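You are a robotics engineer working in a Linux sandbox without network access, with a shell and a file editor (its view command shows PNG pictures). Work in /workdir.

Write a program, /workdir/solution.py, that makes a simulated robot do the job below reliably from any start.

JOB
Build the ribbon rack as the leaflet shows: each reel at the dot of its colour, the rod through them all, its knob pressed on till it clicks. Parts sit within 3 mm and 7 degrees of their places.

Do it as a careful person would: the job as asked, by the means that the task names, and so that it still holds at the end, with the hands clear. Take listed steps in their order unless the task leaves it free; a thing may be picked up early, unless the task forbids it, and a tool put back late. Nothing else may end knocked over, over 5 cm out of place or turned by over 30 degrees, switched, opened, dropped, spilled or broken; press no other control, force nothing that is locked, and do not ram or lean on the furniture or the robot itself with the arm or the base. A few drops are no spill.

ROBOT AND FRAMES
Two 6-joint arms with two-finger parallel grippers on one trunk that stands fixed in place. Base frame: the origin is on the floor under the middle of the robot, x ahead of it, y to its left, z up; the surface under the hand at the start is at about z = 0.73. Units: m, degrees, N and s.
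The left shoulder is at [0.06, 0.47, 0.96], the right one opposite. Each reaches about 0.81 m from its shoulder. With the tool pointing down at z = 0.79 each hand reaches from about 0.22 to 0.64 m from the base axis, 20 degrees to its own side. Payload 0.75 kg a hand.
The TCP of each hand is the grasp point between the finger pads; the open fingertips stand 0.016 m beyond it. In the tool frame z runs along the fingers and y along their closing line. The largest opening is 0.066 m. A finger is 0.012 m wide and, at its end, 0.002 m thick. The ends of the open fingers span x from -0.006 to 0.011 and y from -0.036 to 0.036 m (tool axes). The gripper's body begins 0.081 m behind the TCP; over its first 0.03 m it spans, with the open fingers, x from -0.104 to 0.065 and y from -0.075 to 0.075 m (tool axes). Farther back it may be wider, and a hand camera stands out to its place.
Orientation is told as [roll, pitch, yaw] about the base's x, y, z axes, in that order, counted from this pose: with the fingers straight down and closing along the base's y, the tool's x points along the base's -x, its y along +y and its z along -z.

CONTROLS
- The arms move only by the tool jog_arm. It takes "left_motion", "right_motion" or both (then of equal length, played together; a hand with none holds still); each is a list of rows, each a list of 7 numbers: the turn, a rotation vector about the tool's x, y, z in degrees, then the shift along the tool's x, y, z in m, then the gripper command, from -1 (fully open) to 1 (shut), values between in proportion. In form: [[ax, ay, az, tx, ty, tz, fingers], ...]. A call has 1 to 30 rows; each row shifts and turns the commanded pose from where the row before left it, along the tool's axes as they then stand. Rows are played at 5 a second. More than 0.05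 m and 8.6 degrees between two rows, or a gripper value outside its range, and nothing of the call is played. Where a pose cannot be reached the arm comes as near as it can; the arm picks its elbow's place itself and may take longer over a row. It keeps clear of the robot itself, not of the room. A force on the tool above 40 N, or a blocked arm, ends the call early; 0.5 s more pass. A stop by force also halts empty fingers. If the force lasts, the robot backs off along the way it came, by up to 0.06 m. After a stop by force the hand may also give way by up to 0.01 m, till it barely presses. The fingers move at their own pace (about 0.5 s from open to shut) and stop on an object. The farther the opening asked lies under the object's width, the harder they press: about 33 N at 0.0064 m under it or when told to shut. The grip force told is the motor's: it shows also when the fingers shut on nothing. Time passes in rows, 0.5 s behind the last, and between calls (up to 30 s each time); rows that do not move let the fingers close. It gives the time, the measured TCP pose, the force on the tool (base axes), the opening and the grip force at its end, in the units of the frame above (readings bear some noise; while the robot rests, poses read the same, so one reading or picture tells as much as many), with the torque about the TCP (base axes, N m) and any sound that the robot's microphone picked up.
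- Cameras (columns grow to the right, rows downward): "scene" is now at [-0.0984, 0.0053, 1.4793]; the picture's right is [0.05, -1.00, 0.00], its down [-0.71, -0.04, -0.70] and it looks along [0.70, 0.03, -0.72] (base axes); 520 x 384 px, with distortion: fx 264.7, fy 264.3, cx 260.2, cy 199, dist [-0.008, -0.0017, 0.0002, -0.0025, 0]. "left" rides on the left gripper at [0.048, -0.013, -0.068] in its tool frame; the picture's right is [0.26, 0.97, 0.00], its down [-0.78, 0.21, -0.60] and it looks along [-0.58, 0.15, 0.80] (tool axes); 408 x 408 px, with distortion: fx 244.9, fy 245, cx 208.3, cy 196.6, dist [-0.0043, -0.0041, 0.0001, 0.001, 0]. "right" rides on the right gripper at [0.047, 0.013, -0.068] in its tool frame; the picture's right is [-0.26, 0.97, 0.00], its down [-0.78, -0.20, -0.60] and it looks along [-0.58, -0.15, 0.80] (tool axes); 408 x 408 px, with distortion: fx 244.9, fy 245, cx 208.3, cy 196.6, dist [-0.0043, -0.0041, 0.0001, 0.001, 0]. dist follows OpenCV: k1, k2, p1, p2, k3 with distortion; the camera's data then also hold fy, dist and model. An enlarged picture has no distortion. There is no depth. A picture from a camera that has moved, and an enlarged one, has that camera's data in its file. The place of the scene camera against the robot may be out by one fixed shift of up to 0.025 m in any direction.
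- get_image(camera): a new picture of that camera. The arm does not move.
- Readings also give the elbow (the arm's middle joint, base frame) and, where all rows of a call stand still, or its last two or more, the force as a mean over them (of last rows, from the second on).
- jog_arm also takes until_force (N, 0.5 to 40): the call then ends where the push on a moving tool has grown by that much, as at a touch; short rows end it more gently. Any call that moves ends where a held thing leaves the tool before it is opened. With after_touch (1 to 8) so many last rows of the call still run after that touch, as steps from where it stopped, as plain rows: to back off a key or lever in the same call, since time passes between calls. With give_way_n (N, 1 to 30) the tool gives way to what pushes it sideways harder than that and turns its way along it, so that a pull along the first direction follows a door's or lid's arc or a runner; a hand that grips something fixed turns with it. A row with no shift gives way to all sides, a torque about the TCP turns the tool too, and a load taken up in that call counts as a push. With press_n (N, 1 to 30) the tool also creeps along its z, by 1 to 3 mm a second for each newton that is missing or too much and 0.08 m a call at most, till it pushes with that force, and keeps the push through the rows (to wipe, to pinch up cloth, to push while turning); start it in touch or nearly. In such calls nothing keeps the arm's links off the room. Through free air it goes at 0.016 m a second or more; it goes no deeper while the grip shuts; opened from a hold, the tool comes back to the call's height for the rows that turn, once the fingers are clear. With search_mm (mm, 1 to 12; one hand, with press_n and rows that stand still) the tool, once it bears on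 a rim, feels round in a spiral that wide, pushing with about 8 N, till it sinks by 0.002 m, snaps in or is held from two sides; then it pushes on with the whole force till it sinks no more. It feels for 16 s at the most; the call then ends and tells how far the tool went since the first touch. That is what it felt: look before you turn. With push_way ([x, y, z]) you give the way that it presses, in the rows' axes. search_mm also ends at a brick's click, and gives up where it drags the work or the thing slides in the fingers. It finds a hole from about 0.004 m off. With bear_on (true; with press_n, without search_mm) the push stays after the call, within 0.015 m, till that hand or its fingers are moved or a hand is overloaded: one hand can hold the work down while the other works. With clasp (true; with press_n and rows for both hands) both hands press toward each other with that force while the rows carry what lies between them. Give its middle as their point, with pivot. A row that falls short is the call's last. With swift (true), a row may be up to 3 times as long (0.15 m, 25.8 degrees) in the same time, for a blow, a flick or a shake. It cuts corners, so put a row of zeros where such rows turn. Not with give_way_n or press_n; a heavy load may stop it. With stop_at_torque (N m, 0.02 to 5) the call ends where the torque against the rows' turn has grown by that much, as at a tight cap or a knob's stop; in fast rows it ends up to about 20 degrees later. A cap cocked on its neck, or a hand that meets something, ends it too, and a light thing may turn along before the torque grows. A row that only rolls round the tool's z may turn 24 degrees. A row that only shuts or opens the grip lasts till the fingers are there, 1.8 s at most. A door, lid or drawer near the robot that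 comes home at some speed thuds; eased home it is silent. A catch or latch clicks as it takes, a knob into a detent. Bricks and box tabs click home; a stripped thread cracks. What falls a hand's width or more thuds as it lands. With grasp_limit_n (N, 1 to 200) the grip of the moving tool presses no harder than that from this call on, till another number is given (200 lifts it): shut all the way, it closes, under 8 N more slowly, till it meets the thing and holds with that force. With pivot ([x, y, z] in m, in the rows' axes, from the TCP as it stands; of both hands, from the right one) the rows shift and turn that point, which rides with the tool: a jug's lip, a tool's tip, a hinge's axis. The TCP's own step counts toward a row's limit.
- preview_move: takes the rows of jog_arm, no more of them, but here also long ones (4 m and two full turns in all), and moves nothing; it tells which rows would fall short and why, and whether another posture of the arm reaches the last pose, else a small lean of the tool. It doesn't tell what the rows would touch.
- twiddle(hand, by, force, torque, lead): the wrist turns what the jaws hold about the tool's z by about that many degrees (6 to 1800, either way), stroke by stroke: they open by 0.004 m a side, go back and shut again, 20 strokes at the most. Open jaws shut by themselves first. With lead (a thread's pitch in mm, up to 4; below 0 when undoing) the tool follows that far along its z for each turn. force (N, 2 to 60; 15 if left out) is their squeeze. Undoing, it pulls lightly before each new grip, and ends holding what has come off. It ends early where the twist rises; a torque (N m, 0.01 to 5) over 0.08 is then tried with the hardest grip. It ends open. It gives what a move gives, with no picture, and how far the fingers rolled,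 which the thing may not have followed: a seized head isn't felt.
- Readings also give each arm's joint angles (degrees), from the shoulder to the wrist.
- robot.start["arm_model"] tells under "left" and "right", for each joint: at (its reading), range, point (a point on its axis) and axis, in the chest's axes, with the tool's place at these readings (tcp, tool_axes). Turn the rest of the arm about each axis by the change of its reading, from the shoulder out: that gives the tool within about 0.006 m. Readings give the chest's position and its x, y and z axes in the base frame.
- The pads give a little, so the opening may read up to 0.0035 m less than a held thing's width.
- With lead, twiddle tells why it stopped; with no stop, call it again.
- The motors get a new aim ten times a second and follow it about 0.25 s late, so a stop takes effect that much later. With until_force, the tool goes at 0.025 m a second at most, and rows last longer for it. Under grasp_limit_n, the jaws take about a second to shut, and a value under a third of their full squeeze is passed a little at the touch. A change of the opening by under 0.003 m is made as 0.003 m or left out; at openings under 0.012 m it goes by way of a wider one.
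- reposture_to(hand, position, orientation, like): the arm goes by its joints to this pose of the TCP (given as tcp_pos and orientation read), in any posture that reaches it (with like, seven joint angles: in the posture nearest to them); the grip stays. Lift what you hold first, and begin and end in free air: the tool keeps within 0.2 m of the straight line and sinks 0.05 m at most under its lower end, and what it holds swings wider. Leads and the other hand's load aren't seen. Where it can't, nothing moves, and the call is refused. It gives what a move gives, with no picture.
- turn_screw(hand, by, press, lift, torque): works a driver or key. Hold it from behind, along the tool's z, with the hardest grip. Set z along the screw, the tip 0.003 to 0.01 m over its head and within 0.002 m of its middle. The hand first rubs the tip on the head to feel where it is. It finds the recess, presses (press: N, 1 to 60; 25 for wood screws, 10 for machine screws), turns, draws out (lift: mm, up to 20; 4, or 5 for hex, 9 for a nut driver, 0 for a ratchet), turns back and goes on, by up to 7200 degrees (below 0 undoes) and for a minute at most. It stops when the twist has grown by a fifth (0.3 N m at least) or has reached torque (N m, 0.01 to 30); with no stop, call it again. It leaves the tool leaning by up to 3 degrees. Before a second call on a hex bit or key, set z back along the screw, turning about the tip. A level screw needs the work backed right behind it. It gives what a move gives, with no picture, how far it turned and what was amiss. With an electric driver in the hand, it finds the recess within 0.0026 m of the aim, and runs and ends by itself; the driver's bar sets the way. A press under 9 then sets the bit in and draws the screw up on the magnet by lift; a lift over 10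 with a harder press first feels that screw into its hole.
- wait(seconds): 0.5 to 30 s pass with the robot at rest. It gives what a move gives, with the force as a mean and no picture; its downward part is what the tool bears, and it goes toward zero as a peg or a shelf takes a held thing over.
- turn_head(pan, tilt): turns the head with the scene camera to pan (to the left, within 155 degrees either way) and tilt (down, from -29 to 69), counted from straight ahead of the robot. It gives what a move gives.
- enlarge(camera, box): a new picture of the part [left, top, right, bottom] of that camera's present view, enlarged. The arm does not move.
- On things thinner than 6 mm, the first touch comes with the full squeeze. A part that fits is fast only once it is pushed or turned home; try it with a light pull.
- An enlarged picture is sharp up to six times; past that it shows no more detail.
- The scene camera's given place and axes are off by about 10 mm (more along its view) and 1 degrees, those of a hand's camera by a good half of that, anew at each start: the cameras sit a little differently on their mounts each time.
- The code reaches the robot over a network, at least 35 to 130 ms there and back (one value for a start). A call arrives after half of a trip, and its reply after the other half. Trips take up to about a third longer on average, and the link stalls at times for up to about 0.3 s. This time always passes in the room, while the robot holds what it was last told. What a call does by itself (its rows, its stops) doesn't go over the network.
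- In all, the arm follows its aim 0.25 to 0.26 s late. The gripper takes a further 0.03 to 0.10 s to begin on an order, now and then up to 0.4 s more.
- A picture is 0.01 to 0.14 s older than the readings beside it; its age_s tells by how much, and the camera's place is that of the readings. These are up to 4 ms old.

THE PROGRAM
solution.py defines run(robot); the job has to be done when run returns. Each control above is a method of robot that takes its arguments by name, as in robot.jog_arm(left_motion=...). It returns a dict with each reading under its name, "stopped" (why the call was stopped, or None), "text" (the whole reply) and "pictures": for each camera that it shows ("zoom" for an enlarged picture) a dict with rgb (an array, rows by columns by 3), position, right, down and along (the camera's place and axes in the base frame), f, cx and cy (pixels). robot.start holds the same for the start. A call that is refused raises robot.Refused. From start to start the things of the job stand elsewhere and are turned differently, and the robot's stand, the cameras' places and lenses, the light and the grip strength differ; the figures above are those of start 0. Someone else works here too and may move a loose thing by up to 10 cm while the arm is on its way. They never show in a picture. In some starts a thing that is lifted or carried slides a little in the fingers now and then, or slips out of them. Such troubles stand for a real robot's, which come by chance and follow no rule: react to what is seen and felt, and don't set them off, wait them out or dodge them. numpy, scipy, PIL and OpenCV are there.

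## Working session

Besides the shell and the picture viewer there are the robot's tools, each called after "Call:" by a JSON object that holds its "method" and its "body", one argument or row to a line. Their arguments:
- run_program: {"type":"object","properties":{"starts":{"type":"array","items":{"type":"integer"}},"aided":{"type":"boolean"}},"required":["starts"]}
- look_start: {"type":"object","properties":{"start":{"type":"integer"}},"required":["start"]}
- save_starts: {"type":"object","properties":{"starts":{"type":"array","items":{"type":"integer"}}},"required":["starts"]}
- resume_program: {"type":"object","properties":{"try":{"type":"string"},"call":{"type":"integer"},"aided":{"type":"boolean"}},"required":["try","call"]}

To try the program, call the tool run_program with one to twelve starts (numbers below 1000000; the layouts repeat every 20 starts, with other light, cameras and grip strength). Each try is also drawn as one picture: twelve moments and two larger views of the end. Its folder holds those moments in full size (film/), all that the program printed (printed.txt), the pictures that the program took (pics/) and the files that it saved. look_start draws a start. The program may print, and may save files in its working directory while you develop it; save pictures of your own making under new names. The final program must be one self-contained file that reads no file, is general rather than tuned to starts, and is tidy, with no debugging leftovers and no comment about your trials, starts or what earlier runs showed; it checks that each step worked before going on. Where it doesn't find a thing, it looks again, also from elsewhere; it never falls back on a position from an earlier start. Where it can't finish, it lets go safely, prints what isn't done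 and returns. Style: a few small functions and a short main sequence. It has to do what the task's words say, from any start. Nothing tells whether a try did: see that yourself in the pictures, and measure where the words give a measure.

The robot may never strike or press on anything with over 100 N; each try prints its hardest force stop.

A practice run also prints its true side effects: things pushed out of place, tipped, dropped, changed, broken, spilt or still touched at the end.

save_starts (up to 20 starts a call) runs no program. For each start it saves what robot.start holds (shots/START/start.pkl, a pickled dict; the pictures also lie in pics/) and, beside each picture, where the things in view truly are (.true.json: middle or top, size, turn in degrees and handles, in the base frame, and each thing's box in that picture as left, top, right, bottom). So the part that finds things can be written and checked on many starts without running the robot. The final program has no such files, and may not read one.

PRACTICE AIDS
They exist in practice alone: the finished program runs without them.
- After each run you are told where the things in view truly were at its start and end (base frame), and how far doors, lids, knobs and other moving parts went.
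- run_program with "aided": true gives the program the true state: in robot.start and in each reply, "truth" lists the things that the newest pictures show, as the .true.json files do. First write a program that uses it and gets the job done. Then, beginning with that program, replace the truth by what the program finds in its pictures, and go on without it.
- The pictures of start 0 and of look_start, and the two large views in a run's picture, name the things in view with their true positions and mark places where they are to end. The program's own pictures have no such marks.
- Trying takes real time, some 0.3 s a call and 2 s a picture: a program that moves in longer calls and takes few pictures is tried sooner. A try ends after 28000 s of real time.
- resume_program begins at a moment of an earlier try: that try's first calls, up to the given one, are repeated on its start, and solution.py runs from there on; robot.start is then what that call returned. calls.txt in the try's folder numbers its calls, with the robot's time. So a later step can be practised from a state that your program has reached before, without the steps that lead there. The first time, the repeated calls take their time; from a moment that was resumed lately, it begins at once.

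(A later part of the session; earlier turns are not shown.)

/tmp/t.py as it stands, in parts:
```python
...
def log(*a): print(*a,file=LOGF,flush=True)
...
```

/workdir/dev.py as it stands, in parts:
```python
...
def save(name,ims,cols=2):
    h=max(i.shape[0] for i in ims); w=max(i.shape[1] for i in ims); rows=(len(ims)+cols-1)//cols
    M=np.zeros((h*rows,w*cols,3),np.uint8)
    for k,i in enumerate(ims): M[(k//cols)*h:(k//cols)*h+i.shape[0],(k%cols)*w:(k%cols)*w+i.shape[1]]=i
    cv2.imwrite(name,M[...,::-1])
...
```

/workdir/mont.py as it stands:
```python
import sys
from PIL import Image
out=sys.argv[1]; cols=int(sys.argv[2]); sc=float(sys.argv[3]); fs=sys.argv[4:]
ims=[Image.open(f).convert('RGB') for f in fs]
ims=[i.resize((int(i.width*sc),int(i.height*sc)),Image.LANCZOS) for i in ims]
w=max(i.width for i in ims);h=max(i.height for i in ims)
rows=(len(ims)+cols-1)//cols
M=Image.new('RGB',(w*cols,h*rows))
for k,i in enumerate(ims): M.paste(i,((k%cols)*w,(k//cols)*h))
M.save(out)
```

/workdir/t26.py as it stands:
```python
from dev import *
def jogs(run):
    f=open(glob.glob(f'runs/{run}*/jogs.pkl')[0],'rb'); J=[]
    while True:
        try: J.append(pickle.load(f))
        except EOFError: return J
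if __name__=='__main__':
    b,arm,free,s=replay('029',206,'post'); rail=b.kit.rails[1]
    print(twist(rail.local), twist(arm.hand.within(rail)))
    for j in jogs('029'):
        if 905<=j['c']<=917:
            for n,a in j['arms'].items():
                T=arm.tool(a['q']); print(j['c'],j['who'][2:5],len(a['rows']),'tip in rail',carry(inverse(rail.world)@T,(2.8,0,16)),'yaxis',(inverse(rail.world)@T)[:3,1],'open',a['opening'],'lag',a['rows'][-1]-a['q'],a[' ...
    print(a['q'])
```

```bash
cd /workdir && cat t54.py; python3 t54.py 057_start238 145 619 650
```

```text
from t26 import *
run,n,c0,c1=sys.argv[1],*map(int,sys.argv[2:5])
b,arm,free,s=replay(run,n,'post'); base=b.kit.base
print('errors',arm.errors, 'base',twist(base.world))
for j in jogs(run):
    if c0<=j['c']<=c1:
        for nm,a in j['arms'].items():
            ar=b.left if nm=='left' else b.right
            T=inverse(base.world)@ar.tool(a['q']); print(j['c'],nm[0],j['who'][2:4],len(a['rows']),'tip',carry(T,(2.8,0,16)).round(1),'z',T[:3,2].round(2),'x',T[:3,0].round(2),'open %.1f'%a['opening'],'q',a['q'].round(1),'lag',(a['rows'][-1]-a['q']).round(1),a['force'])
errors [ 1.51  0.48 -0.17 -1.55  0.76 -3.29 18.17  5.85  2.16 -0.82] base [487.9    4.17 739.     0.    -0.     0.46]
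620 l ['travel', 'thread_rod'] 10 tip [-33.5  44.  135. ] z [ 0.   -0.08 -1.  ] x [ 0.    1.   -0.08] open 66.0 q [ 48.1  51.5  40.5  -0.3  85.5 -42.1] lag [ 0.2 -0.1  0.7  0.2 -0.4  0.3] [-0.8, 2.2, -0.3]
622 r ['glide', 'thread_rod'] 7 tip [  -1.  -345.9   52.8] z [ 0.    0.43 -0.9 ] x [ 0.01 -0.9  -0.43] open 20.6 q [   3.7   29.3  103.5   35.7   49.6 -106. ] lag [ 0.3  0.7 -0.4 -1.  -0.4  0.8] [-3.0, -1.3, 0.0]
626 r ['glide', 'settle'] 2 tip [  -0.8 -340.7   51.4] z [-0.    0.43 -0.9 ] x [ 0.01 -0.9  -0.43] open 20.6 q [   4.4   29.6  103.2   35.8   49.4 -105.6] lag [ 0.4  0.5 -0.4 -0.8 -0.3  0.9] [-2.5, -0.3, 0.0]
627 r ['glide', 'settle'] 2 tip [  -0.1 -340.    52. ] z [ 0.    0.43 -0.9 ] x [-0.   -0.9  -0.43] open 20.6 q [   4.6   29.6  103.2   35.7   49.3 -104.8] lag [ 0.2 -0.6  0.  -0.6 -0.1  0.1] [1.2, -0.6, -1.8]
628 r ['glide', 'settle'] 2 tip [   0.3 -340.1   52.9] z [ 0.01  0.43 -0.9 ] x [-0.   -0.9  -0.43] open 20.6 q [   4.5   29.3  103.3   35.8   49.  -104.9] lag [-0.1 -0.6  0.3 -0.7  0.1 -0. ] [1.6, -1.0, -1.9]
632 r ['glide', 'thread_rod'] 5 tip [   0.8 -332.5   51.7] z [ 0.    0.43 -0.9 ] x [-0.01 -0.9  -0.43] open 20.6 q [   5.7   29.8  102.7   35.5   48.9 -103. ] lag [ 0.9  0.6 -0.3 -0.4 -0.2  0. ] [-1.5, -3.0, 0.9]
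636 r ['glide', 'thread_rod'] 14 tip [   2.7 -311.6   50.1] z [ 0.01  0.41 -0.91] x [-0.03 -0.91 -0.41] open 20.6 q [  9.   30.3 101.6  34.2  47.4 -98.1] lag [ 2.4  0.7 -0.7  0.1 -0.1  0.7] [-2.3, -7.1, 1.2]
640 r ['glide', 'thread_rod'] 12 tip [   9.9 -293.7   50.8] z [ 0.01  0.38 -0.93] x [-0.02 -0.93 -0.38] open 20.6 q [ 12.   31.6  98.4  30.9  47.7 -92.8] lag [ 2.1  0.5 -0.3  0.  -0.2  0.3] [-2.0, -7.1, 0.5]
644 r ['glide', 'thread_rod'] 12 tip [  13.  -271.1   54.6] z [ 0.    0.33 -0.94] x [-0.01 -0.94 -0.33] open 20.6 q [ 15.9  32.3  95.1  26.5  48.5 -86.1] lag [ 1.3  0.8 -0.4 -0.2 -0.2  0.4] [-3.4, -5.7, 0.4]
648 r ['glide', 'thread_rod'] 5 tip [  11.8 -275.8   51.8] z [ 0.01  0.18 -0.98] x [ 0.02 -0.98 -0.18] open 20.6 q [ 19.4  32.7  93.   14.2  49.9 -75.8] lag [-0.4  0.8 -0.1 -0.7  0.3 -0.4] [-1.3, -1.7, 1.2]
```

```bash
cd /workdir && grep -n -E 's1(4[0-9]|5[0-9]|6[0-9]) ' runs/057_start238/log.txt | cut -c1-260 | head -60; python3 mont.py pics/m238a.png 1 0.9 runs/057_start238/s144_thread_rod.jpg runs/057_start238/s145_thread_rod.jpg runs/057_start238/s146_thread_rod.jpg
```

```text
196:  s140 c607 straddle r 0.75 | hand 0.6/0.1 | rod 0.5/0.2 (0.94 68) | base 0.2/0.0 (0.91 95)
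198:  s141 c613 take r 0.72 | hand 0.4/0.1 | rod 0.9/0.3 (0.71 55) | base 0.4/0.1 (1.00 52)
199:  s142 c619 attempt r 0.92 | hand 1.4/0.2 | grasp 0.7/0.3 (0.70 305) | base 0.2/0.0 (0.95 98) miss [  -2.4 -258.8   16.5    1.0    0.1    0.1]
200:  s143 c621 thread_rod l 0.89 | hand 0.6/0.3
201:  s144 c625 thread_rod r 0.91 | hand 0.4/0.1 | grasp 0.3/0.3 (0.81 377) | base 0.2/0.0 (0.98 301) miss [  -0.4 -234.2    3.5    0.5   -0.1    0.1]
202:  s145 c631 thread_rod r 0.91 | hand 0.2/0.0 | grasp 0.1/0.2 (0.78 367) | base 0.0/0.0 (0.97 326) miss [   1.9 -228.3    3.3    0.4   -0.4   -0.4]
203:  s146 c635 thread_rod r 0.79 | hand 0.2/0.0 | grasp 0.2/0.9 (0.78 365) | base 0.1/0.0 (0.96 354) miss [   2.8 -220.4    3.2    1.0    0.1   -0.6]
204:  s147 c639 thread_rod r 0.65 | hand 0.5/0.2 | grasp 0.6/2.2 (0.74 419) | base 14.8/0.8 (0.51 306) miss [   0.4 -214.9    3.2    1.8    0.3   -1.8]
205:  s148 c643 thread_rod r 0.69 | hand 0.4/0.1 | grasp 0.7/2.8 (0.74 421) | base 16.3/0.6 (0.93 300) miss [   1.3 -213.5    5.4    2.7    0.3   -1.5]
206:  s149 c647 thread_rod r 0.61 | hand 0.1/0.1 | grasp 1.8/9.6 (0.71 451) | base 0.2/0.1 (0.94 379) miss [   4.1 -192.5   23.4    9.6    0.0   -1.4]
207:  s150 c651 thread_rod r 0.64 | hand 0.2/0.1 | grasp 1.4/8.1 (0.72 481) | base 0.0/0.0 (0.90 365) miss [   2.0 -195.7   19.2    8.6   -0.5   -0.9]
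208:  s151 c657 thread_rod r 0.63 | hand 0.4/0.0 | grasp 1.7/9.4 (0.73 462) | base 0.0/0.0 (0.89 393) miss [   0.0 -195.2   18.1    9.3    0.1   -0.1]
209:  s152 c661 thread_rod r 0.63 | hand 0.6/0.1 | grasp 1.7/10.9 (0.72 440) | base 0.0/0.0 (0.92 364) miss [  -0.0 -194.4   17.3    9.9    0.4    1.1]
210:  s153 c665 thread_rod r 0.65 | hand 0.3/0.2 | grasp 1.3/8.7 (0.71 443) | base 0.0/0.0 (0.92 343) miss [  -0.0 -196.7   19.1    9.0   -0.4    0.4]
211:  s154 c671 thread_rod r 0.62 | hand 0.3/0.1 | grasp 2.0/9.2 (0.60 332) | base 0.0/0.0 (0.90 314) miss [   0.8 -193.0   20.2    9.2   -0.1    0.6]
212:  s155 c675 thread_rod r 0.56 | hand 0.6/0.1 | grasp 0.4/0.4 (0.29 253) | base 0.1/0.0 (0.90 315) miss [   9.9 -189.9   13.5    1.0   -0.1    0.0]
213:  s156 c679 thread_rod r 0.65 | hand 0.2/0.1 | grasp 5.6/6.6 (0.64 242) | base 0.1/0.0 (0.90 281) miss [   2.4 -205.5   20.5    7.6   -2.0   -0.4]
214:  s157 c685 thread_rod r 0.68 | hand 0.5/0.2 | grasp 0.1/0.8 (0.65 201) | base 0.2/0.0 (0.82 268) miss [  10.9 -201.0   11.1    0.6   -1.8   -2.3]
215:  s158 c689 thread_rod r 0.67 | hand 0.5/0.1 | grasp 0.2/0.1 (0.69 203) | base 0.2/0.0 (0.83 283) miss [  10.8 -199.0   11.2   -0.3   -0.2   -1.6]
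216:  s159 c696 attempt r 0.81 | hand 1.2/0.3 | grasp 1.2/2.3 (0.31 215) | base 4.4/0.6 (0.84 98) miss [ -10.5 -233.7   17.0    1.7    1.1    3.3]
217:  s160 c698 thread_rod l 0.69 | hand 0.9/0.3
218:  s161 c702 thread_rod r 0.60 | hand 0.5/0.4 | grasp 0.3/1.2 (0.32 226) | base 0.4/0.3 (0.70 258) miss [  -6.4 -253.5  -21.6   -4.3    3.5   -0.4]
219:  s162 c708 thread_rod r 0.64 | hand 0.4/0.2 | grasp 0.7/3.5 (0.57 240) | base 0.1/0.1 (0.73 274) miss [  -3.7 -244.4  -18.8   -5.5    1.5    0.2]
220:  s163 c712 thread_rod r 0.64 | hand 0.2/0.1 | grasp 0.8/5.5 (0.57 284) | base 6.2/0.3 (0.59 286) miss [  -3.1 -245.5  -19.5   -7.5    1.4    0.0]
221:  s164 c716 thread_rod r 0.64 | hand 0.7/0.3 | grasp 12.1/7.0 (0.52 370) | base 0.0/0.0 (0.59 277) miss [  -4.0 -258.3  -17.3   -8.1    0.0    0.7]
222:  s165 c722 thread_rod r 0.69 | hand 0.5/0.1 | grasp 12.9/8.6 (0.54 435) | base 15.4/1.2 (0.73 236) miss [  -5.5 -270.6  -13.5   -8.9   -0.8   -0.1]
223:  s166 c726 thread_rod r 0.53 | hand 0.4/0.1 | grasp 12.6/8.6 (0.63 445) | base 0.4/0.3 (0.02 308) miss [   9.1 -222.2  -14.4   -9.4    1.0   -2.9]
226:  s167 c739 attempt r 0.77 | hand 0.7/0.2 | grasp 1.1/0.6 (0.25 415) | base 0.1/0.0 (0.73 22) miss [ 2.9 -1.2 46.0 -0.2 -0.0 -0.6]
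227:  s168 c742 lower_on_mat r 0.72 | hand 0.5/0.2 | grasp 1.0/1.7 (0.40 297) | base 0.1/0.0 (0.86 7) miss [ 2.6  1.3 16.8  1.2  0.5 -0.9]
228:  s169 c748 lower_on_mat r 0.74 | hand 0.4/0.1 | grasp 2.5/1.6 (0.53 328) | base 0.3/0.1 (0.94 36) miss [ 2.3  0.3 -0.7  0.5  0.9 -1.5]
```

View /workdir/pics/m238a.png

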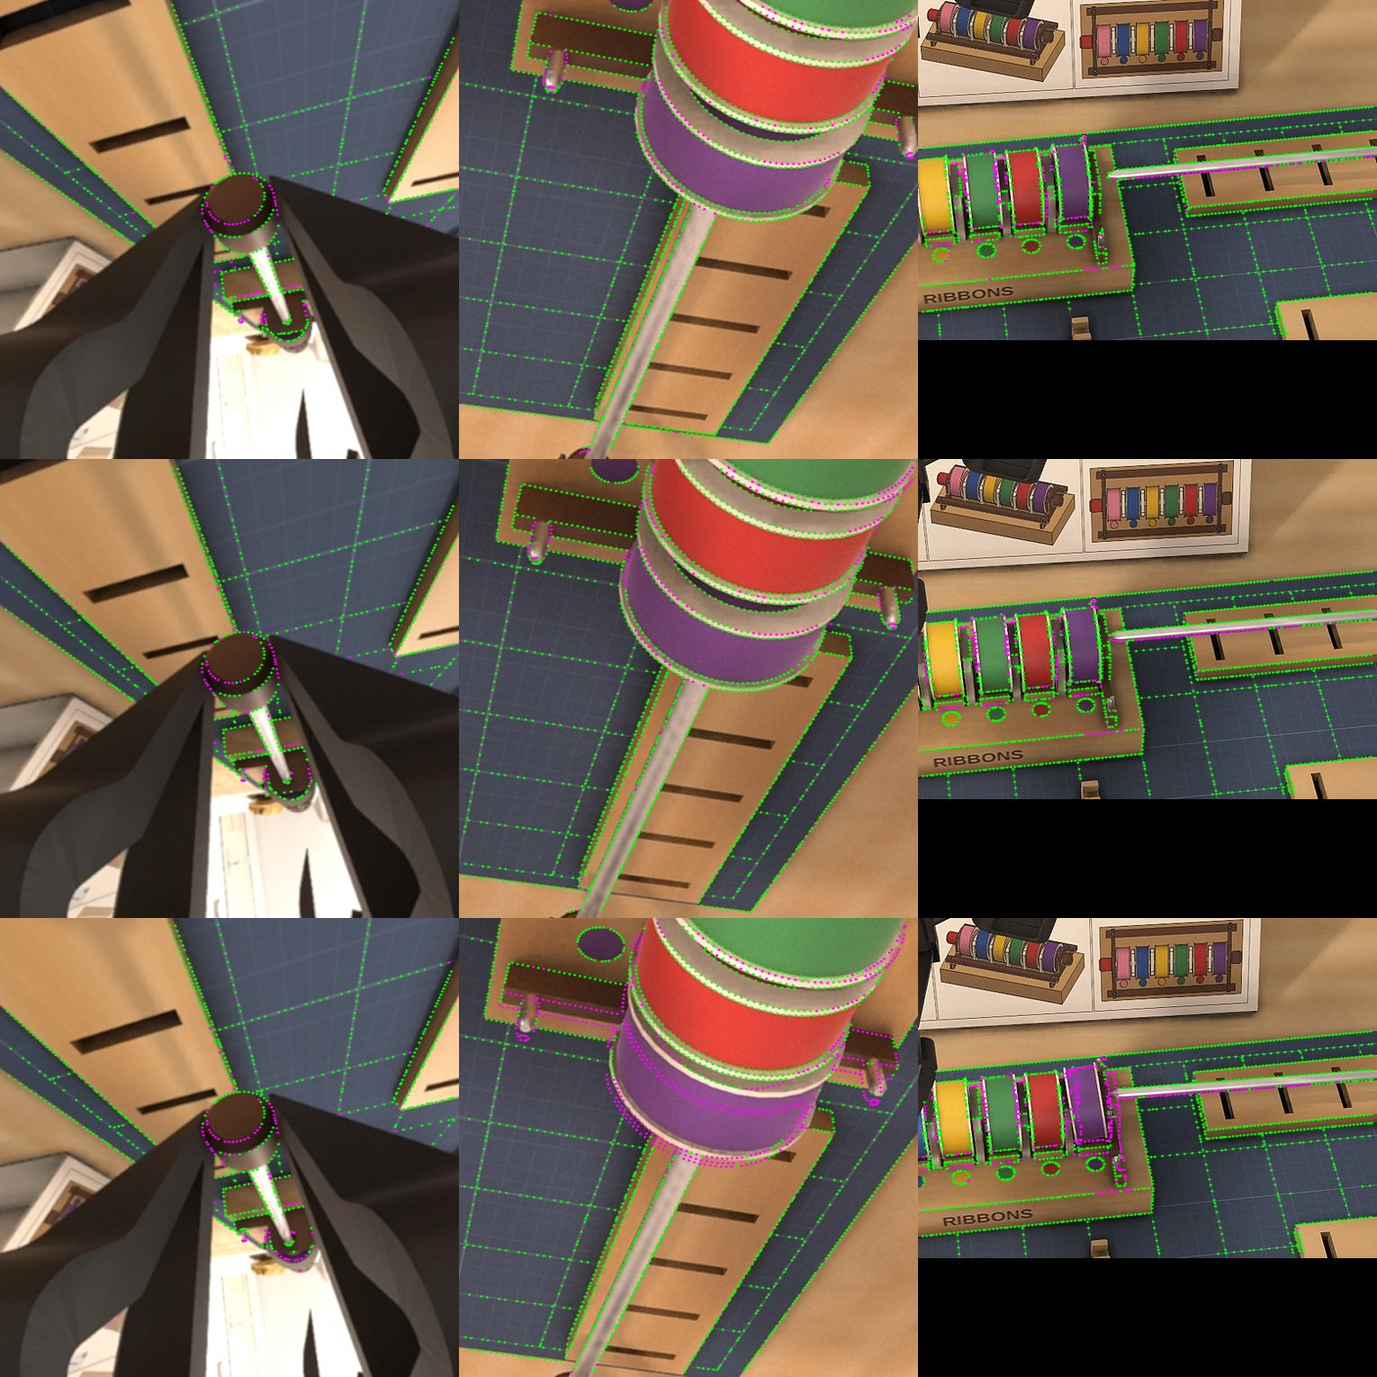

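```bash
cd /workdir && python3 mont.py pics/m238b.png 1 0.9 runs/057_start238/s147_thread_rod.jpg runs/057_start238/s148_thread_rod.jpg runs/057_start238/s149_thread_rod.jpg
```

```text
(no output)
```

View /workdir/pics/m238b.png

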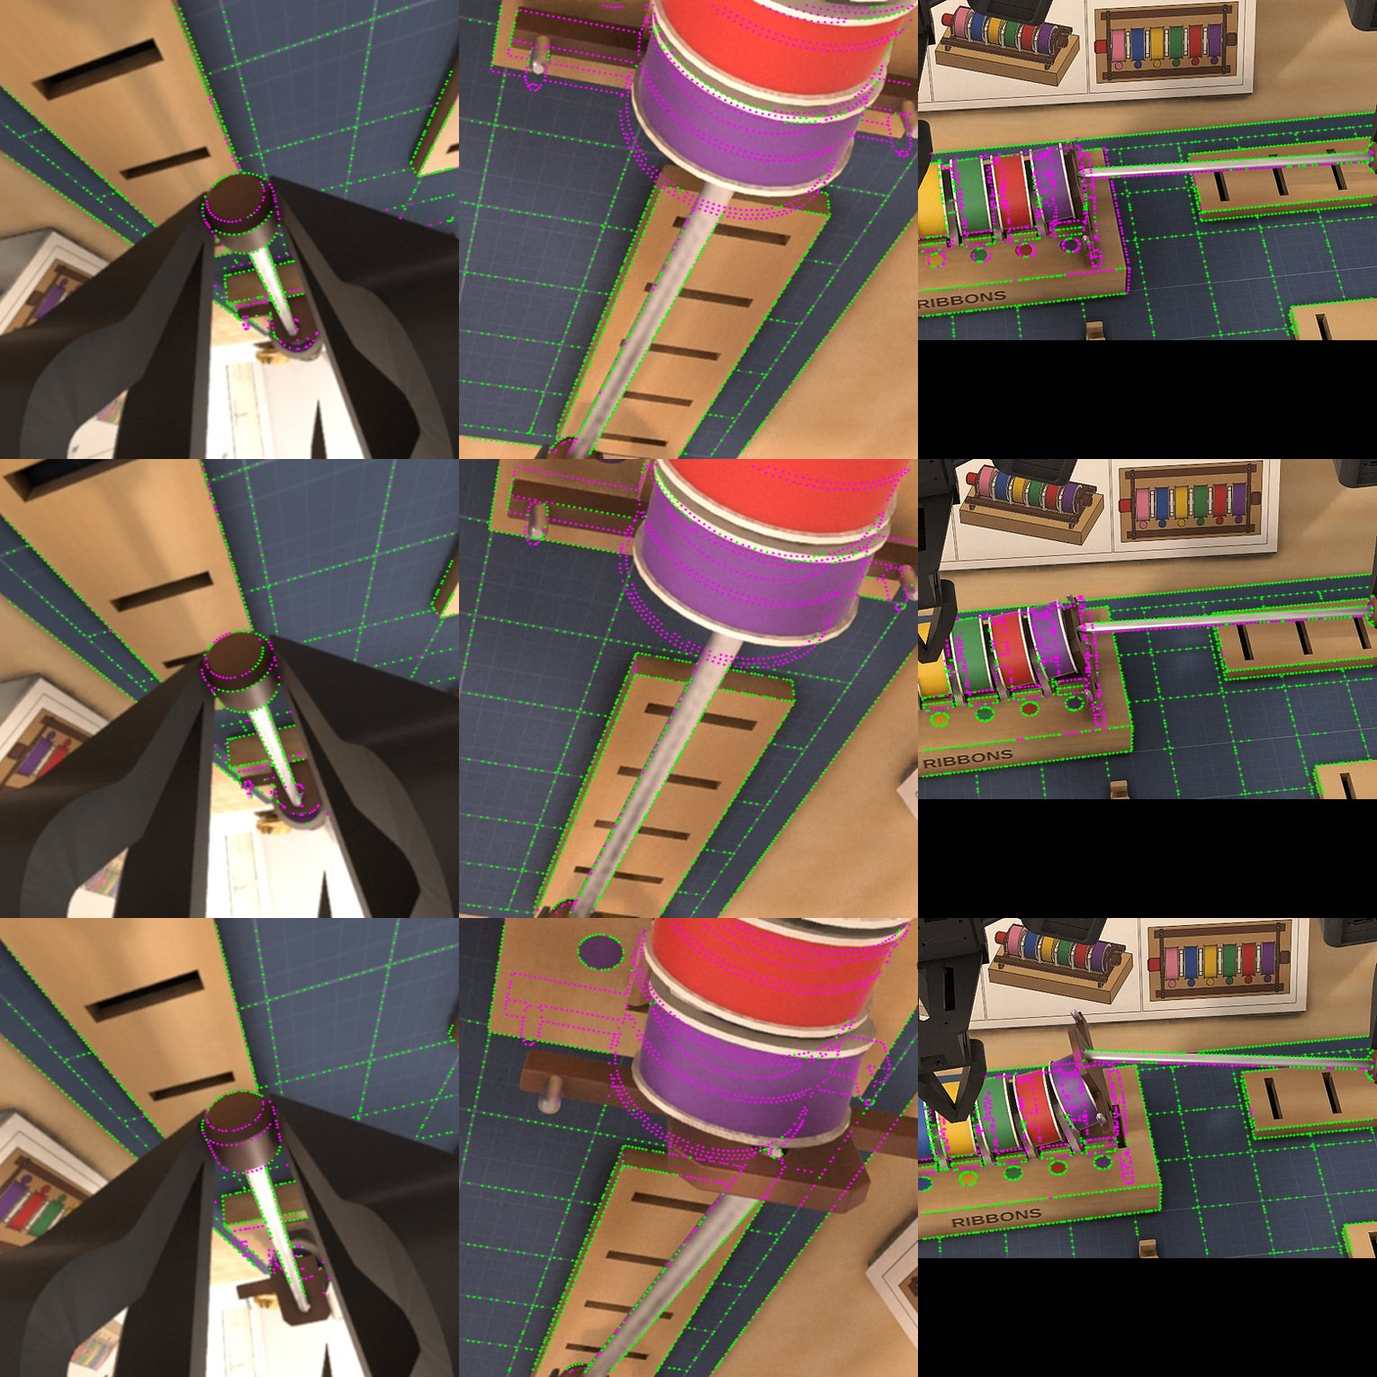

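```bash
cd /workdir && for r in runs/057_start23[0-7] runs/056_start22[0-3]; do echo $r; grep thread_rod $r/log.txt | grep miss | sed 's/.*base \([0-9.]*\)\/.*miss/\1/' | head -14; done 2>/dev/null | head -150
```

```text
runs/057_start232
runs/057_start233
0.1 [  -2.6 -235.6   -0.1    0.4    0.4    0.0]
0.1 [  -0.7 -229.5    2.0   -0.1    0.2    0.1]
0.0 [  -0.4 -217.5    2.4    0.0   -0.3    0.0]
0.1 [  -0.7 -183.6    3.0    0.7   -0.1    0.5]
0.1 [   0.2 -148.2    1.4    0.3    0.1    0.1]
0.0 [   0.4 -115.9    2.0   -0.1    0.2   -0.0]
0.1 [  1.0 -82.0   1.1   0.1  -0.1  -0.2]
0.1 [ -0.7 -47.2   1.0   0.0  -0.3   0.0]
0.0 [  0.2 -13.1   0.9   0.2   0.0  -0.2]
0.0 [ 0.6  1.3  1.2  0.3 -0.3 -0.2]
runs/057_start234
0.2 [  -1.2 -234.9    0.0    0.2    0.3    0.0]
0.1 [   0.3 -229.5    3.1    0.0   -0.2    0.1]
0.0 [   0.5 -217.0    1.5   -0.2   -0.4    0.3]
0.0 [   0.5 -183.5    1.1   -0.1   -0.2   -0.0]
0.0 [   0.8 -150.1    1.2   -0.1    0.3   -0.1]
0.0 [  -0.4 -115.3    0.9   -0.1   -0.0    0.1]
0.0 [ -1.2 -83.5   1.4   0.5  -0.3   0.4]
0.1 [ -0.6 -48.0   1.3   0.3  -0.3   0.1]
0.0 [ -0.1 -14.0   1.6   0.2   0.1  -0.0]
0.0 [0.4 0.5 0.9 0.2 0.1 0.0]
runs/057_start235
0.1 [  -0.6 -234.5    0.5    0.3    0.2   -0.2]
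0.0 [   0.9 -229.3    1.7    0.1   -0.1   -0.1]
0.1 [   0.5 -216.9    2.4    0.3   -0.2    0.0]
0.0 [   0.2 -182.9    1.6   -0.2   -0.2    0.0]
0.0 [   0.6 -149.7    0.9    0.0   -0.1    0.2]
0.0 [   0.2 -116.9    0.9    0.1    0.3    0.1]
0.0 [  0.0 -82.1   1.3   0.2   0.3   0.1]
0.0 [  0.9 -48.2   1.2   0.0  -0.1   0.3]
0.1 [ -0.5 -14.0   1.2  -0.3   0.1  -0.0]
0.0 [ 0.1  0.6  1.7 -0.0  0.1 -0.0]
runs/057_start236
0.0 [  -1.3 -233.3    1.4    0.5   -0.0    0.5]
0.0 [   1.0 -229.5    1.3   -0.1   -0.3   -0.0]
0.1 [   0.2 -216.5    1.4    0.1   -0.0    0.1]
0.0 [  -0.0 -183.9    1.5    0.0   -0.1    0.1]
0.0 [  -0.0 -149.4    1.7    0.0   -0.0    0.1]
0.0 [   0.7 -115.2    1.0    0.1    0.3   -0.3]
0.1 [  1.1 -81.8   1.2   0.4  -0.0   0.0]
0.1 [ -1.3 -49.0   1.6   0.5  -0.2   0.5]
0.1 [  0.5 -13.6   1.6   0.4  -0.3  -0.0]
0.1 [-0.1 -0.1  1.1  0.2  0.0  0.1]
runs/057_start237
0.1 [   1.1 -231.9    3.7    0.6   -0.2   -0.0]
0.0 [   0.0 -227.7    4.1    0.8    0.1   -0.2]
0.1 [   0.3 -217.0    2.4    0.3    0.1   -0.4]
0.0 [   1.3 -182.7    1.3   -0.3    0.0   -0.5]
0.1 [  -0.2 -150.1    1.3    0.1   -0.2    0.6]
0.0 [   0.4 -116.1    1.3    0.1   -0.0    0.2]
0.0 [ -0.2 -80.8   1.2   0.5  -0.2   0.3]
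0.1 [  0.0 -47.4   1.5   0.4   0.2   0.3]
0.0 [  0.7 -11.6   1.6   0.6  -0.1   0.1]
0.0 [ 0.7 -0.2  1.8  0.3 -0.0 -0.1]
runs/056_start220
0.1 [  -0.1 -234.5    1.0    0.3    0.3    0.1]
0.0 [   0.1 -229.8    1.4   -0.3    0.1   -0.0]
0.1 [   1.3 -217.0    2.7    0.1   -0.1   -0.4]
0.0 [   1.1 -183.8    0.8   -0.1   -0.2   -0.2]
0.0 [  -1.1 -150.4    1.5    0.0    0.4    0.4]
0.0 [  -1.6 -116.2    1.5    0.5    0.3    0.6]
0.0 [  0.3 -80.4   1.3   0.3   0.0  -0.0]
0.1 [ -0.7 -47.2   1.2   0.3   0.2  -0.1]
0.1 [  0.4 -13.8   1.9   0.9  -0.2   0.1]
0.2 [ 1.0  1.1  2.0  0.0 -0.1 -0.1]
runs/056_start221
0.2 [   0.7 -233.5    2.3    0.7   -0.1    0.2]
0.0 [  -0.3 -229.5    2.5    0.6   -0.0    0.4]
0.1 [  -0.5 -215.7    1.9    0.1   -0.1    0.2]
0.1 [  -1.2 -183.1    0.8   -0.2    0.0    0.3]
0.1 [   0.6 -149.3    2.0    0.5   -0.1   -0.2]
0.1 [  -0.8 -115.5    3.5    1.4   -0.1   -0.0]
0.0 [ -0.4 -82.0   2.6   0.0  -0.2   0.0]
0.0 [ -0.6 -48.6   1.1   0.4  -0.4   0.3]
0.1 [ -0.7 -14.5   1.8   0.7   0.2   0.3]
0.0 [-0.6  0.2  0.7  0.2  0.4 -0.3]
runs/056_start222
runs/056_start223
0.1 [   1.6 -233.3    3.2    0.5    0.1    0.0]
0.0 [  -1.2 -230.5    2.4    0.3   -0.2    0.3]
0.1 [  -5.0 -222.9    3.2    0.6   -0.3    0.3]
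0.0 [   1.1 -233.6    3.1    0.5   -0.3    0.0]
0.0 [   1.1 -228.4    1.3    0.1   -0.1   -0.1]
0.0 [   0.5 -217.4    1.1   -0.0    0.1   -0.0]
0.0 [   0.2 -182.3    1.0   -0.2   -0.1    0.1]
0.2 [   1.0 -148.1    1.8    0.5   -0.1   -0.8]
0.0 [   0.2 -116.0    1.8    0.5   -0.1    0.1]
0.1 [ -1.1 -81.7   1.1   0.4   0.1  -0.4]
0.0 [ -0.2 -49.5   1.2   0.1  -0.2   0.2]
0.0 [ -1.3 -15.5   1.7   0.4  -0.0   0.3]
0.2 [-1.0  1.0  2.6  1.0  0.2 -0.1]
```

```bash
cd /workdir && cat > t70.py <<'E'
import glob,re,numpy as np
np.set_printoptions(precision=1,suppress=True,linewidth=200)
rows=[];lags=[]
for r in sorted(glob.glob('runs/0[45]*_start*/log.txt')):
    L=[np.array([float(x) for x in re.findall(r'-?\d+\.\d',l.split('miss')[1])]) for l in open(r) if 'thread_rod' in l and 'miss' in l]
    if not L: continue
    for i in range(1,len(L)-1):
        a,b=L[i],L[i+1]
        if -233<a[1]<-226.5 and b[1]>a[1]+2:
            tip=np.array([a[0]-np.radians(a[5])*122,a[2]+np.radians(a[3])*122-1])
            rows.append((r[5:-8],tip,np.linalg.norm(tip),a[1],b[1],b))
    if len(L)==10: lags.append([m[1] for m in L[2:]]-np.r_[-217+34*np.arange(7),1])
for x in sorted(rows,key=lambda x:x[4])[:16]: print(x[0],x[1],'%.1f'%x[2],x[3],x[4],x[5])
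T=np.array([x[1] for x in rows]); print(len(T),T.mean(0),T.std(0),np.percentile([x[2] for x in rows],[50,75,90,97]))
lags=np.array(lags); print(len(lags)); print(lags.min(0),lags.mean(0),lags.max(0))
E
python3 t70.py; sed -n 1,101p src/a_head.py | head -110
```

```text
057_start243 [0.6 6. ] 6.0 -231.6 -229.3 [   0.4 -229.3    0.5   -0.1   -0.5    0.1]
046_start46 [3.4 5.1] 6.1 -232.2 -229.2 [   0.9 -229.2    2.7    0.2   -0.1   -0.1]
055_start323 [0.4 4.9] 4.9 -232.3 -228.5 [  -1.  -228.5    3.2    0.5   -0.3    0.3]
050_start201 [1.2 3.3] 3.5 -232.0 -228.4 [  -1.  -228.4    1.6    0.    -0.1    0.3]
056_start223 [-1.8  2. ] 2.7 -230.5 -222.9 [  -5.  -222.9    3.2    0.6   -0.3    0.3]
055_start214 [-2.5  0.7] 2.6 -228.8 -221.8 [  -1.7 -221.8    1.4    0.    -0.3    0.5]
057_start243 [-1.2  3.5] 3.7 -230.3 -221.7 [  -4.8 -221.7    3.5    0.9   -0.     0.6]
046_start46 [4.  5.4] 6.7 -228.2 -221.3 [   1.5 -221.3    3.     0.9    0.3   -1.1]
055_start323 [-0.   3.2] 3.2 -227.6 -221.3 [  -2.9 -221.3    3.1    0.9   -0.     0.3]
050_start201 [-2.5  4.1] 4.7 -227.4 -221.2 [  -4.1 -221.2    3.     0.9    0.1    0.9]
046_start50 [0.2 2.9] 2.9 -228.2 -220.8 [   0.7 -220.8    3.7    0.5   -0.    -0.1]
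057_start238 [2.8 3.2] 4.2 -228.3 -220.4 [   2.8 -220.4    3.2    1.     0.1   -0.6]
056_start231 [-0.5  1. ] 1.1 -229.7 -219.9 [   0.1 -219.9    0.8    0.3   -0.    -0. ]
050_start211 [-2.  -0.6] 2.1 -230.2 -218.5 [  -0.3 -218.5    1.7    0.4    0.     0.1]
046_start56 [1.4 2.7] 3.0 -228.6 -218.3 [  -0.7 -218.3    1.3   -0.    -0.2    0.1]
057_start239 [-0.1 -1.3] 1.3 -229.7 -218.2 [   1.8 -218.2    0.9    0.    -0.2   -0.2]
76 [-0.2  1.6] [1.5 1.8] [2.  3.3 4.8 6.1]
57
[-2.9 -2.2 -2.4 -2.9 -3.2 -3.6 -2.5 -2.1] [ 0.2 -0.5 -0.7 -0.7 -1.  -0.7 -0.6 -0.6] [2.2 1.6 2.  1.2 0.6 0.8 1.4 0.7]
"""Builds the ribbon rack: ends, dividers, reels, rod, knob and rails, in the leaflet's order.

The arms' own readings are too coarse for the fits, so every grasp and placement is steered by
eye: 3-D models of the mat, the parts and the fingers are fitted to the edges in the pictures.
Lengths are in millimetres and angles in degrees, except where the robot's controls are called.
"""
from collections import Counter, namedtuple
from contextlib import contextmanager, suppress
from functools import cache
from itertools import product

import cv2
import numpy as np
from scipy.ndimage import binary_erosion, median
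from scipy.optimize import linear_sum_assignment
from scipy.spatial import ConvexHull
from scipy.spatial.transform import Rotation

X, Y, Z = np.eye(3)
RANDOM = np.random.default_rng(0)


class Stuck(Exception):
    """A step could not be done."""


class Missing(Exception):
    """A thing is not where it was thought to be."""

    def __init__(self, thing):
        super().__init__(thing.name)
        self.thing = thing


# ---------------------------------------------------------------- poses

def pose(at=(0, 0, 0), turn=(0, 0, 0)):
    """A 4 x 4 pose from a position and a rotation vector."""
    T = np.eye(4)
    T[:3, :3] = cv2.Rodrigues(np.radians(np.array(turn, float)))[0]
    T[:3, 3] = at
    return T


def turned(axis, angle):
    return pose(turn=np.asarray(axis) * angle)


def raised(T, height):
    return pose(height * Z) @ T


def backed(T, way):
    return T @ pose(-way * Z)


def inverse(T):
    out = np.eye(4)
    out[:3, :3] = T[:3, :3].T
    out[:3, 3] = -T[:3, :3].T @ T[:3, 3]
    return out


def carry(T, points):
    return np.asarray(points, float) @ T[:3, :3].T + T[:3, 3]


def twist(T):
    """Position and rotation vector of a pose, as six numbers."""
    return np.r_[T[:3, 3], Rotation.from_matrix(T[:3, :3]).as_rotvec(degrees=True)]


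def poses_from(steps):
    """Poses from rows of six numbers: position and rotation vector."""
    poses = np.tile(np.eye(4), (len(steps), 1, 1))
    poses[:, :3, :3] = Rotation.from_rotvec(steps[:, 3:], degrees=True).as_matrix()
    poses[:, :3, 3] = steps[:, :3]
    return poses


def variations(*ranges):
    """Poses for all combinations of six ranges, each given as (half its width, its step) or 0."""
    axes = [np.arange(-r[0], r[0] + 1e-6, r[1]) if r else [0.0] for r in ranges]
    return poses_from(np.stack(np.meshgrid(*axes), -1).reshape(-1, 6))


def between(A, B, share):
    step = twist(inverse(A) @ B) * share
    return A @ pose(step[:3], step[3:])


def apart(A, B):
    """The distance and the angle between two poses."""
    step = twist(inverse(A) @ B)
    return np.linalg.norm(step[:3]), np.linalg.norm(step[3:])


def unit(v):
    return v / np.maximum(np.linalg.norm(v, axis=-1, keepdims=True), 1e-9)
```

```bash
cd /workdir && grep -n -B14 -A22 '!! put' runs/057_start232/log.txt | cut -c1-220 | head -60; ls runs/057_start232/ | tail -30; ls runs/057_start232/film; grep -l '!! inspect' runs/0[45]*/log.txt
```

```text
116-grasp c333 628s divider open 5.0 grip err [-0.6  0.2  0.5 -0.1  0.0  0.0]
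117-  s081 c334 take r 0.92 | hand 0.6/0.1 | divider 0.3/0.7 (0.86 36) | base 0.0/0.0 (0.00 0)
118-  s082 c340 attempt r 0.91 | hand 0.4/0.0 | grasp 0.9/0.6 (0.94 100) | base 0.3/0.1 (0.96 499) miss [ 1.6 -3.0 63.4 -1.5 -0.1 -0.1]
119-  s083 c343 lower_plate r 0.89 | hand 0.2/0.3 | grasp 0.4/0.4 (0.94 106) | base 0.1/0.0 (0.92 366) miss [ 5.4 -0.2 22.7  6.5 -7.2 -0.4]
120-  s084 c352 seated r 0.87 | hand 0.2/0.1 | grasp 0.4/0.4 (0.79 75) | base 0.1/0.0 (0.91 475) miss [ 0.3  0.2 -0.1 -0.1  0.1 -0.1]
121-  s085 c356 put r 0.89 | hand 0.3/0.3 | divider 0.6/0.4 (0.95 81) | base 0.1/0.0 (0.94 503)
122-put c356 672s [('divider', array([-0.1, -0.3, -0.1,  0.2,  0.1, -0.2]))] base [55.5  7.9 -2.5]
123-plan c356 672s divider cost 4.6 right tilt 19 across 6 at [-2.8  0.0 46.0] -> base [  0.0 -68.0  20.0   0.0   0.0   0.0]
124-  s086 c359 approach l 0.88 | hand 0.4/0.1 | base 0.2/0.0 (0.99 239)
125-  s087 c360 approach r 1.00 | hand 1.2/0.3 | divider 0.1/0.0 (1.00 43) | base 0.0/0.0 (0.00 0)
126-  s088 c362 straddle r 0.99 | hand 0.7/0.3 | divider 0.3/0.3 (0.98 52) | base 0.0/0.0 (0.00 0)
127-grasp c370 685s divider open 5.3 grip err [-1.2  0.1  0.2 -0.1 -0.0  0.1]
128-  s089 c371 take r 0.96 | hand 0.3/0.3 | divider 0.3/0.4 (0.78 49) | base 0.0/0.0 (0.00 0)
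129-   TEXT 374 stopped in row 12 (right hand): the held thing left the tool; the commanded pose is now the measured one
130:!! put c374 693s Missing divider
131-  s090 c377 locate_part r 0.98 | hand 0.7/0.2
132-  s091 c381 locate_part l 0.90 | hand 0.8/0.1
133-  s092 c385 locate_part l 0.94 | hand 0.6/0.1
134-  s093 confirm 734s 0.00 (0.73 15) mat [ 298.0 -259.3   15.2   56.1   76.3  -91.1] [ 675.9 -272.1  757.9]
135-  s094 c388 locate_part r 0.98 | hand 0.9/0.2
136-  s095 c392 locate_part l 0.89 | hand 0.5/0.1
137-  s096 c396 locate_part l 0.93 | hand 2.5/0.2
138-  s097 confirm 817s 0.00 (0.12 16) mat [ 281.3 -260.5   13.2   28.5   87.3  -62.9] [ 675.1 -269.4  754.1]
139-  s098 c399 locate_part r 1.00 | hand 1.9/0.5
140-  s099 c403 locate_part l 0.91 | hand 0.9/0.1
141-  s100 c407 locate_part l 0.95 | hand 3.7/0.2
142-  s101 confirm 909s 0.00 (0.78 18) mat [ 318.6 -283.1   40.3 -105.0 -117.2   38.2] [ 683.8 -272.9  756.6]
143-  s102 c410 locate_part r 1.00 | hand 0.9/0.1
144-  s103 c414 locate_part l 0.92 | hand 1.9/0.3
145-  s104 c418 locate_part l 0.96 | hand 1.7/0.1
146-  s105 confirm 1014s 0.00 (0.08 12) mat [ 293.9 -257.6   14.8   33.1   98.8  -89.7] [ 679.0 -270.2  753.9]
147-!! locate_part c418 1014s Stuck the divider was not found
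148-  s106 c421 locate_part r 1.00 | hand 0.2/0.1
149-  s107 c425 locate_part l 0.91 | hand 2.6/0.5
150-  s108 c429 locate_part l 0.96 | hand 1.7/0.2
151-  s109 confirm 1065s 0.00 (1.00 21) mat [ 303.5 -308.5   14.3  -69.5   78.1   91.0] [ 677.5 -268.2  753.5]
152-  s110 c432 locate_part r 0.98 | hand 0.8/0.2
s126_locate_part.jpg
s127_locate_part.jpg
s128_locate_part.jpg
s129_confirm.jpg
s130_locate_part.jpg
s131_locate_part.jpg
s132_locate_part.jpg
s133_confirm.jpg
s134_locate_part.jpg
s135_locate_part.jpg
s136_locate_part.jpg
s137_confirm.jpg
s138_locate_part.jpg
s139_locate_part.jpg
s140_locate_part.jpg
s141_confirm.jpg
s142_locate_part.jpg
s143_locate_part.jpg
s144_locate_part.jpg
s145_confirm.jpg
s146_locate_part.jpg
s147_locate_part.jpg
s148_locate_part.jpg
s149_confirm.jpg
s150_locate_part.jpg
s151_locate_part.jpg
s152_locate_part.jpg
s153_confirm.jpg
solution.py
states.pkl
00_0s.png
01_27s.png
02_68s.png
03_111s.png
04_158s.png
05_230s.png
06_360s.png
07_496s.png
08_685s.png
09_819s.png
10_973s.png
11_1150s.png
```

```bash
cd /workdir && python3 mont.py pics/m232.png 1 0.7 runs/057_start232/s093_confirm.jpg runs/057_start232/s101_confirm.jpg; python3 mont.py pics/m232b.png 2 0.8 runs/057_start232/film/05_230s.png runs/057_start232/film/11_1150s.png; python3 -c "
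from PIL import Image
a,b=Image.open('pics/m232.png'),Image.open('pics/m232b.png'); print(a.size,b.size)
c=Image.new('RGB',(max(a.width,b.width),a.height+b.height)); c.paste(a,(0,0)); c.paste(b,(0,a.height)); c.save('pics/m232c.png')"
```

```text
(357, 714) (1024, 320)
```

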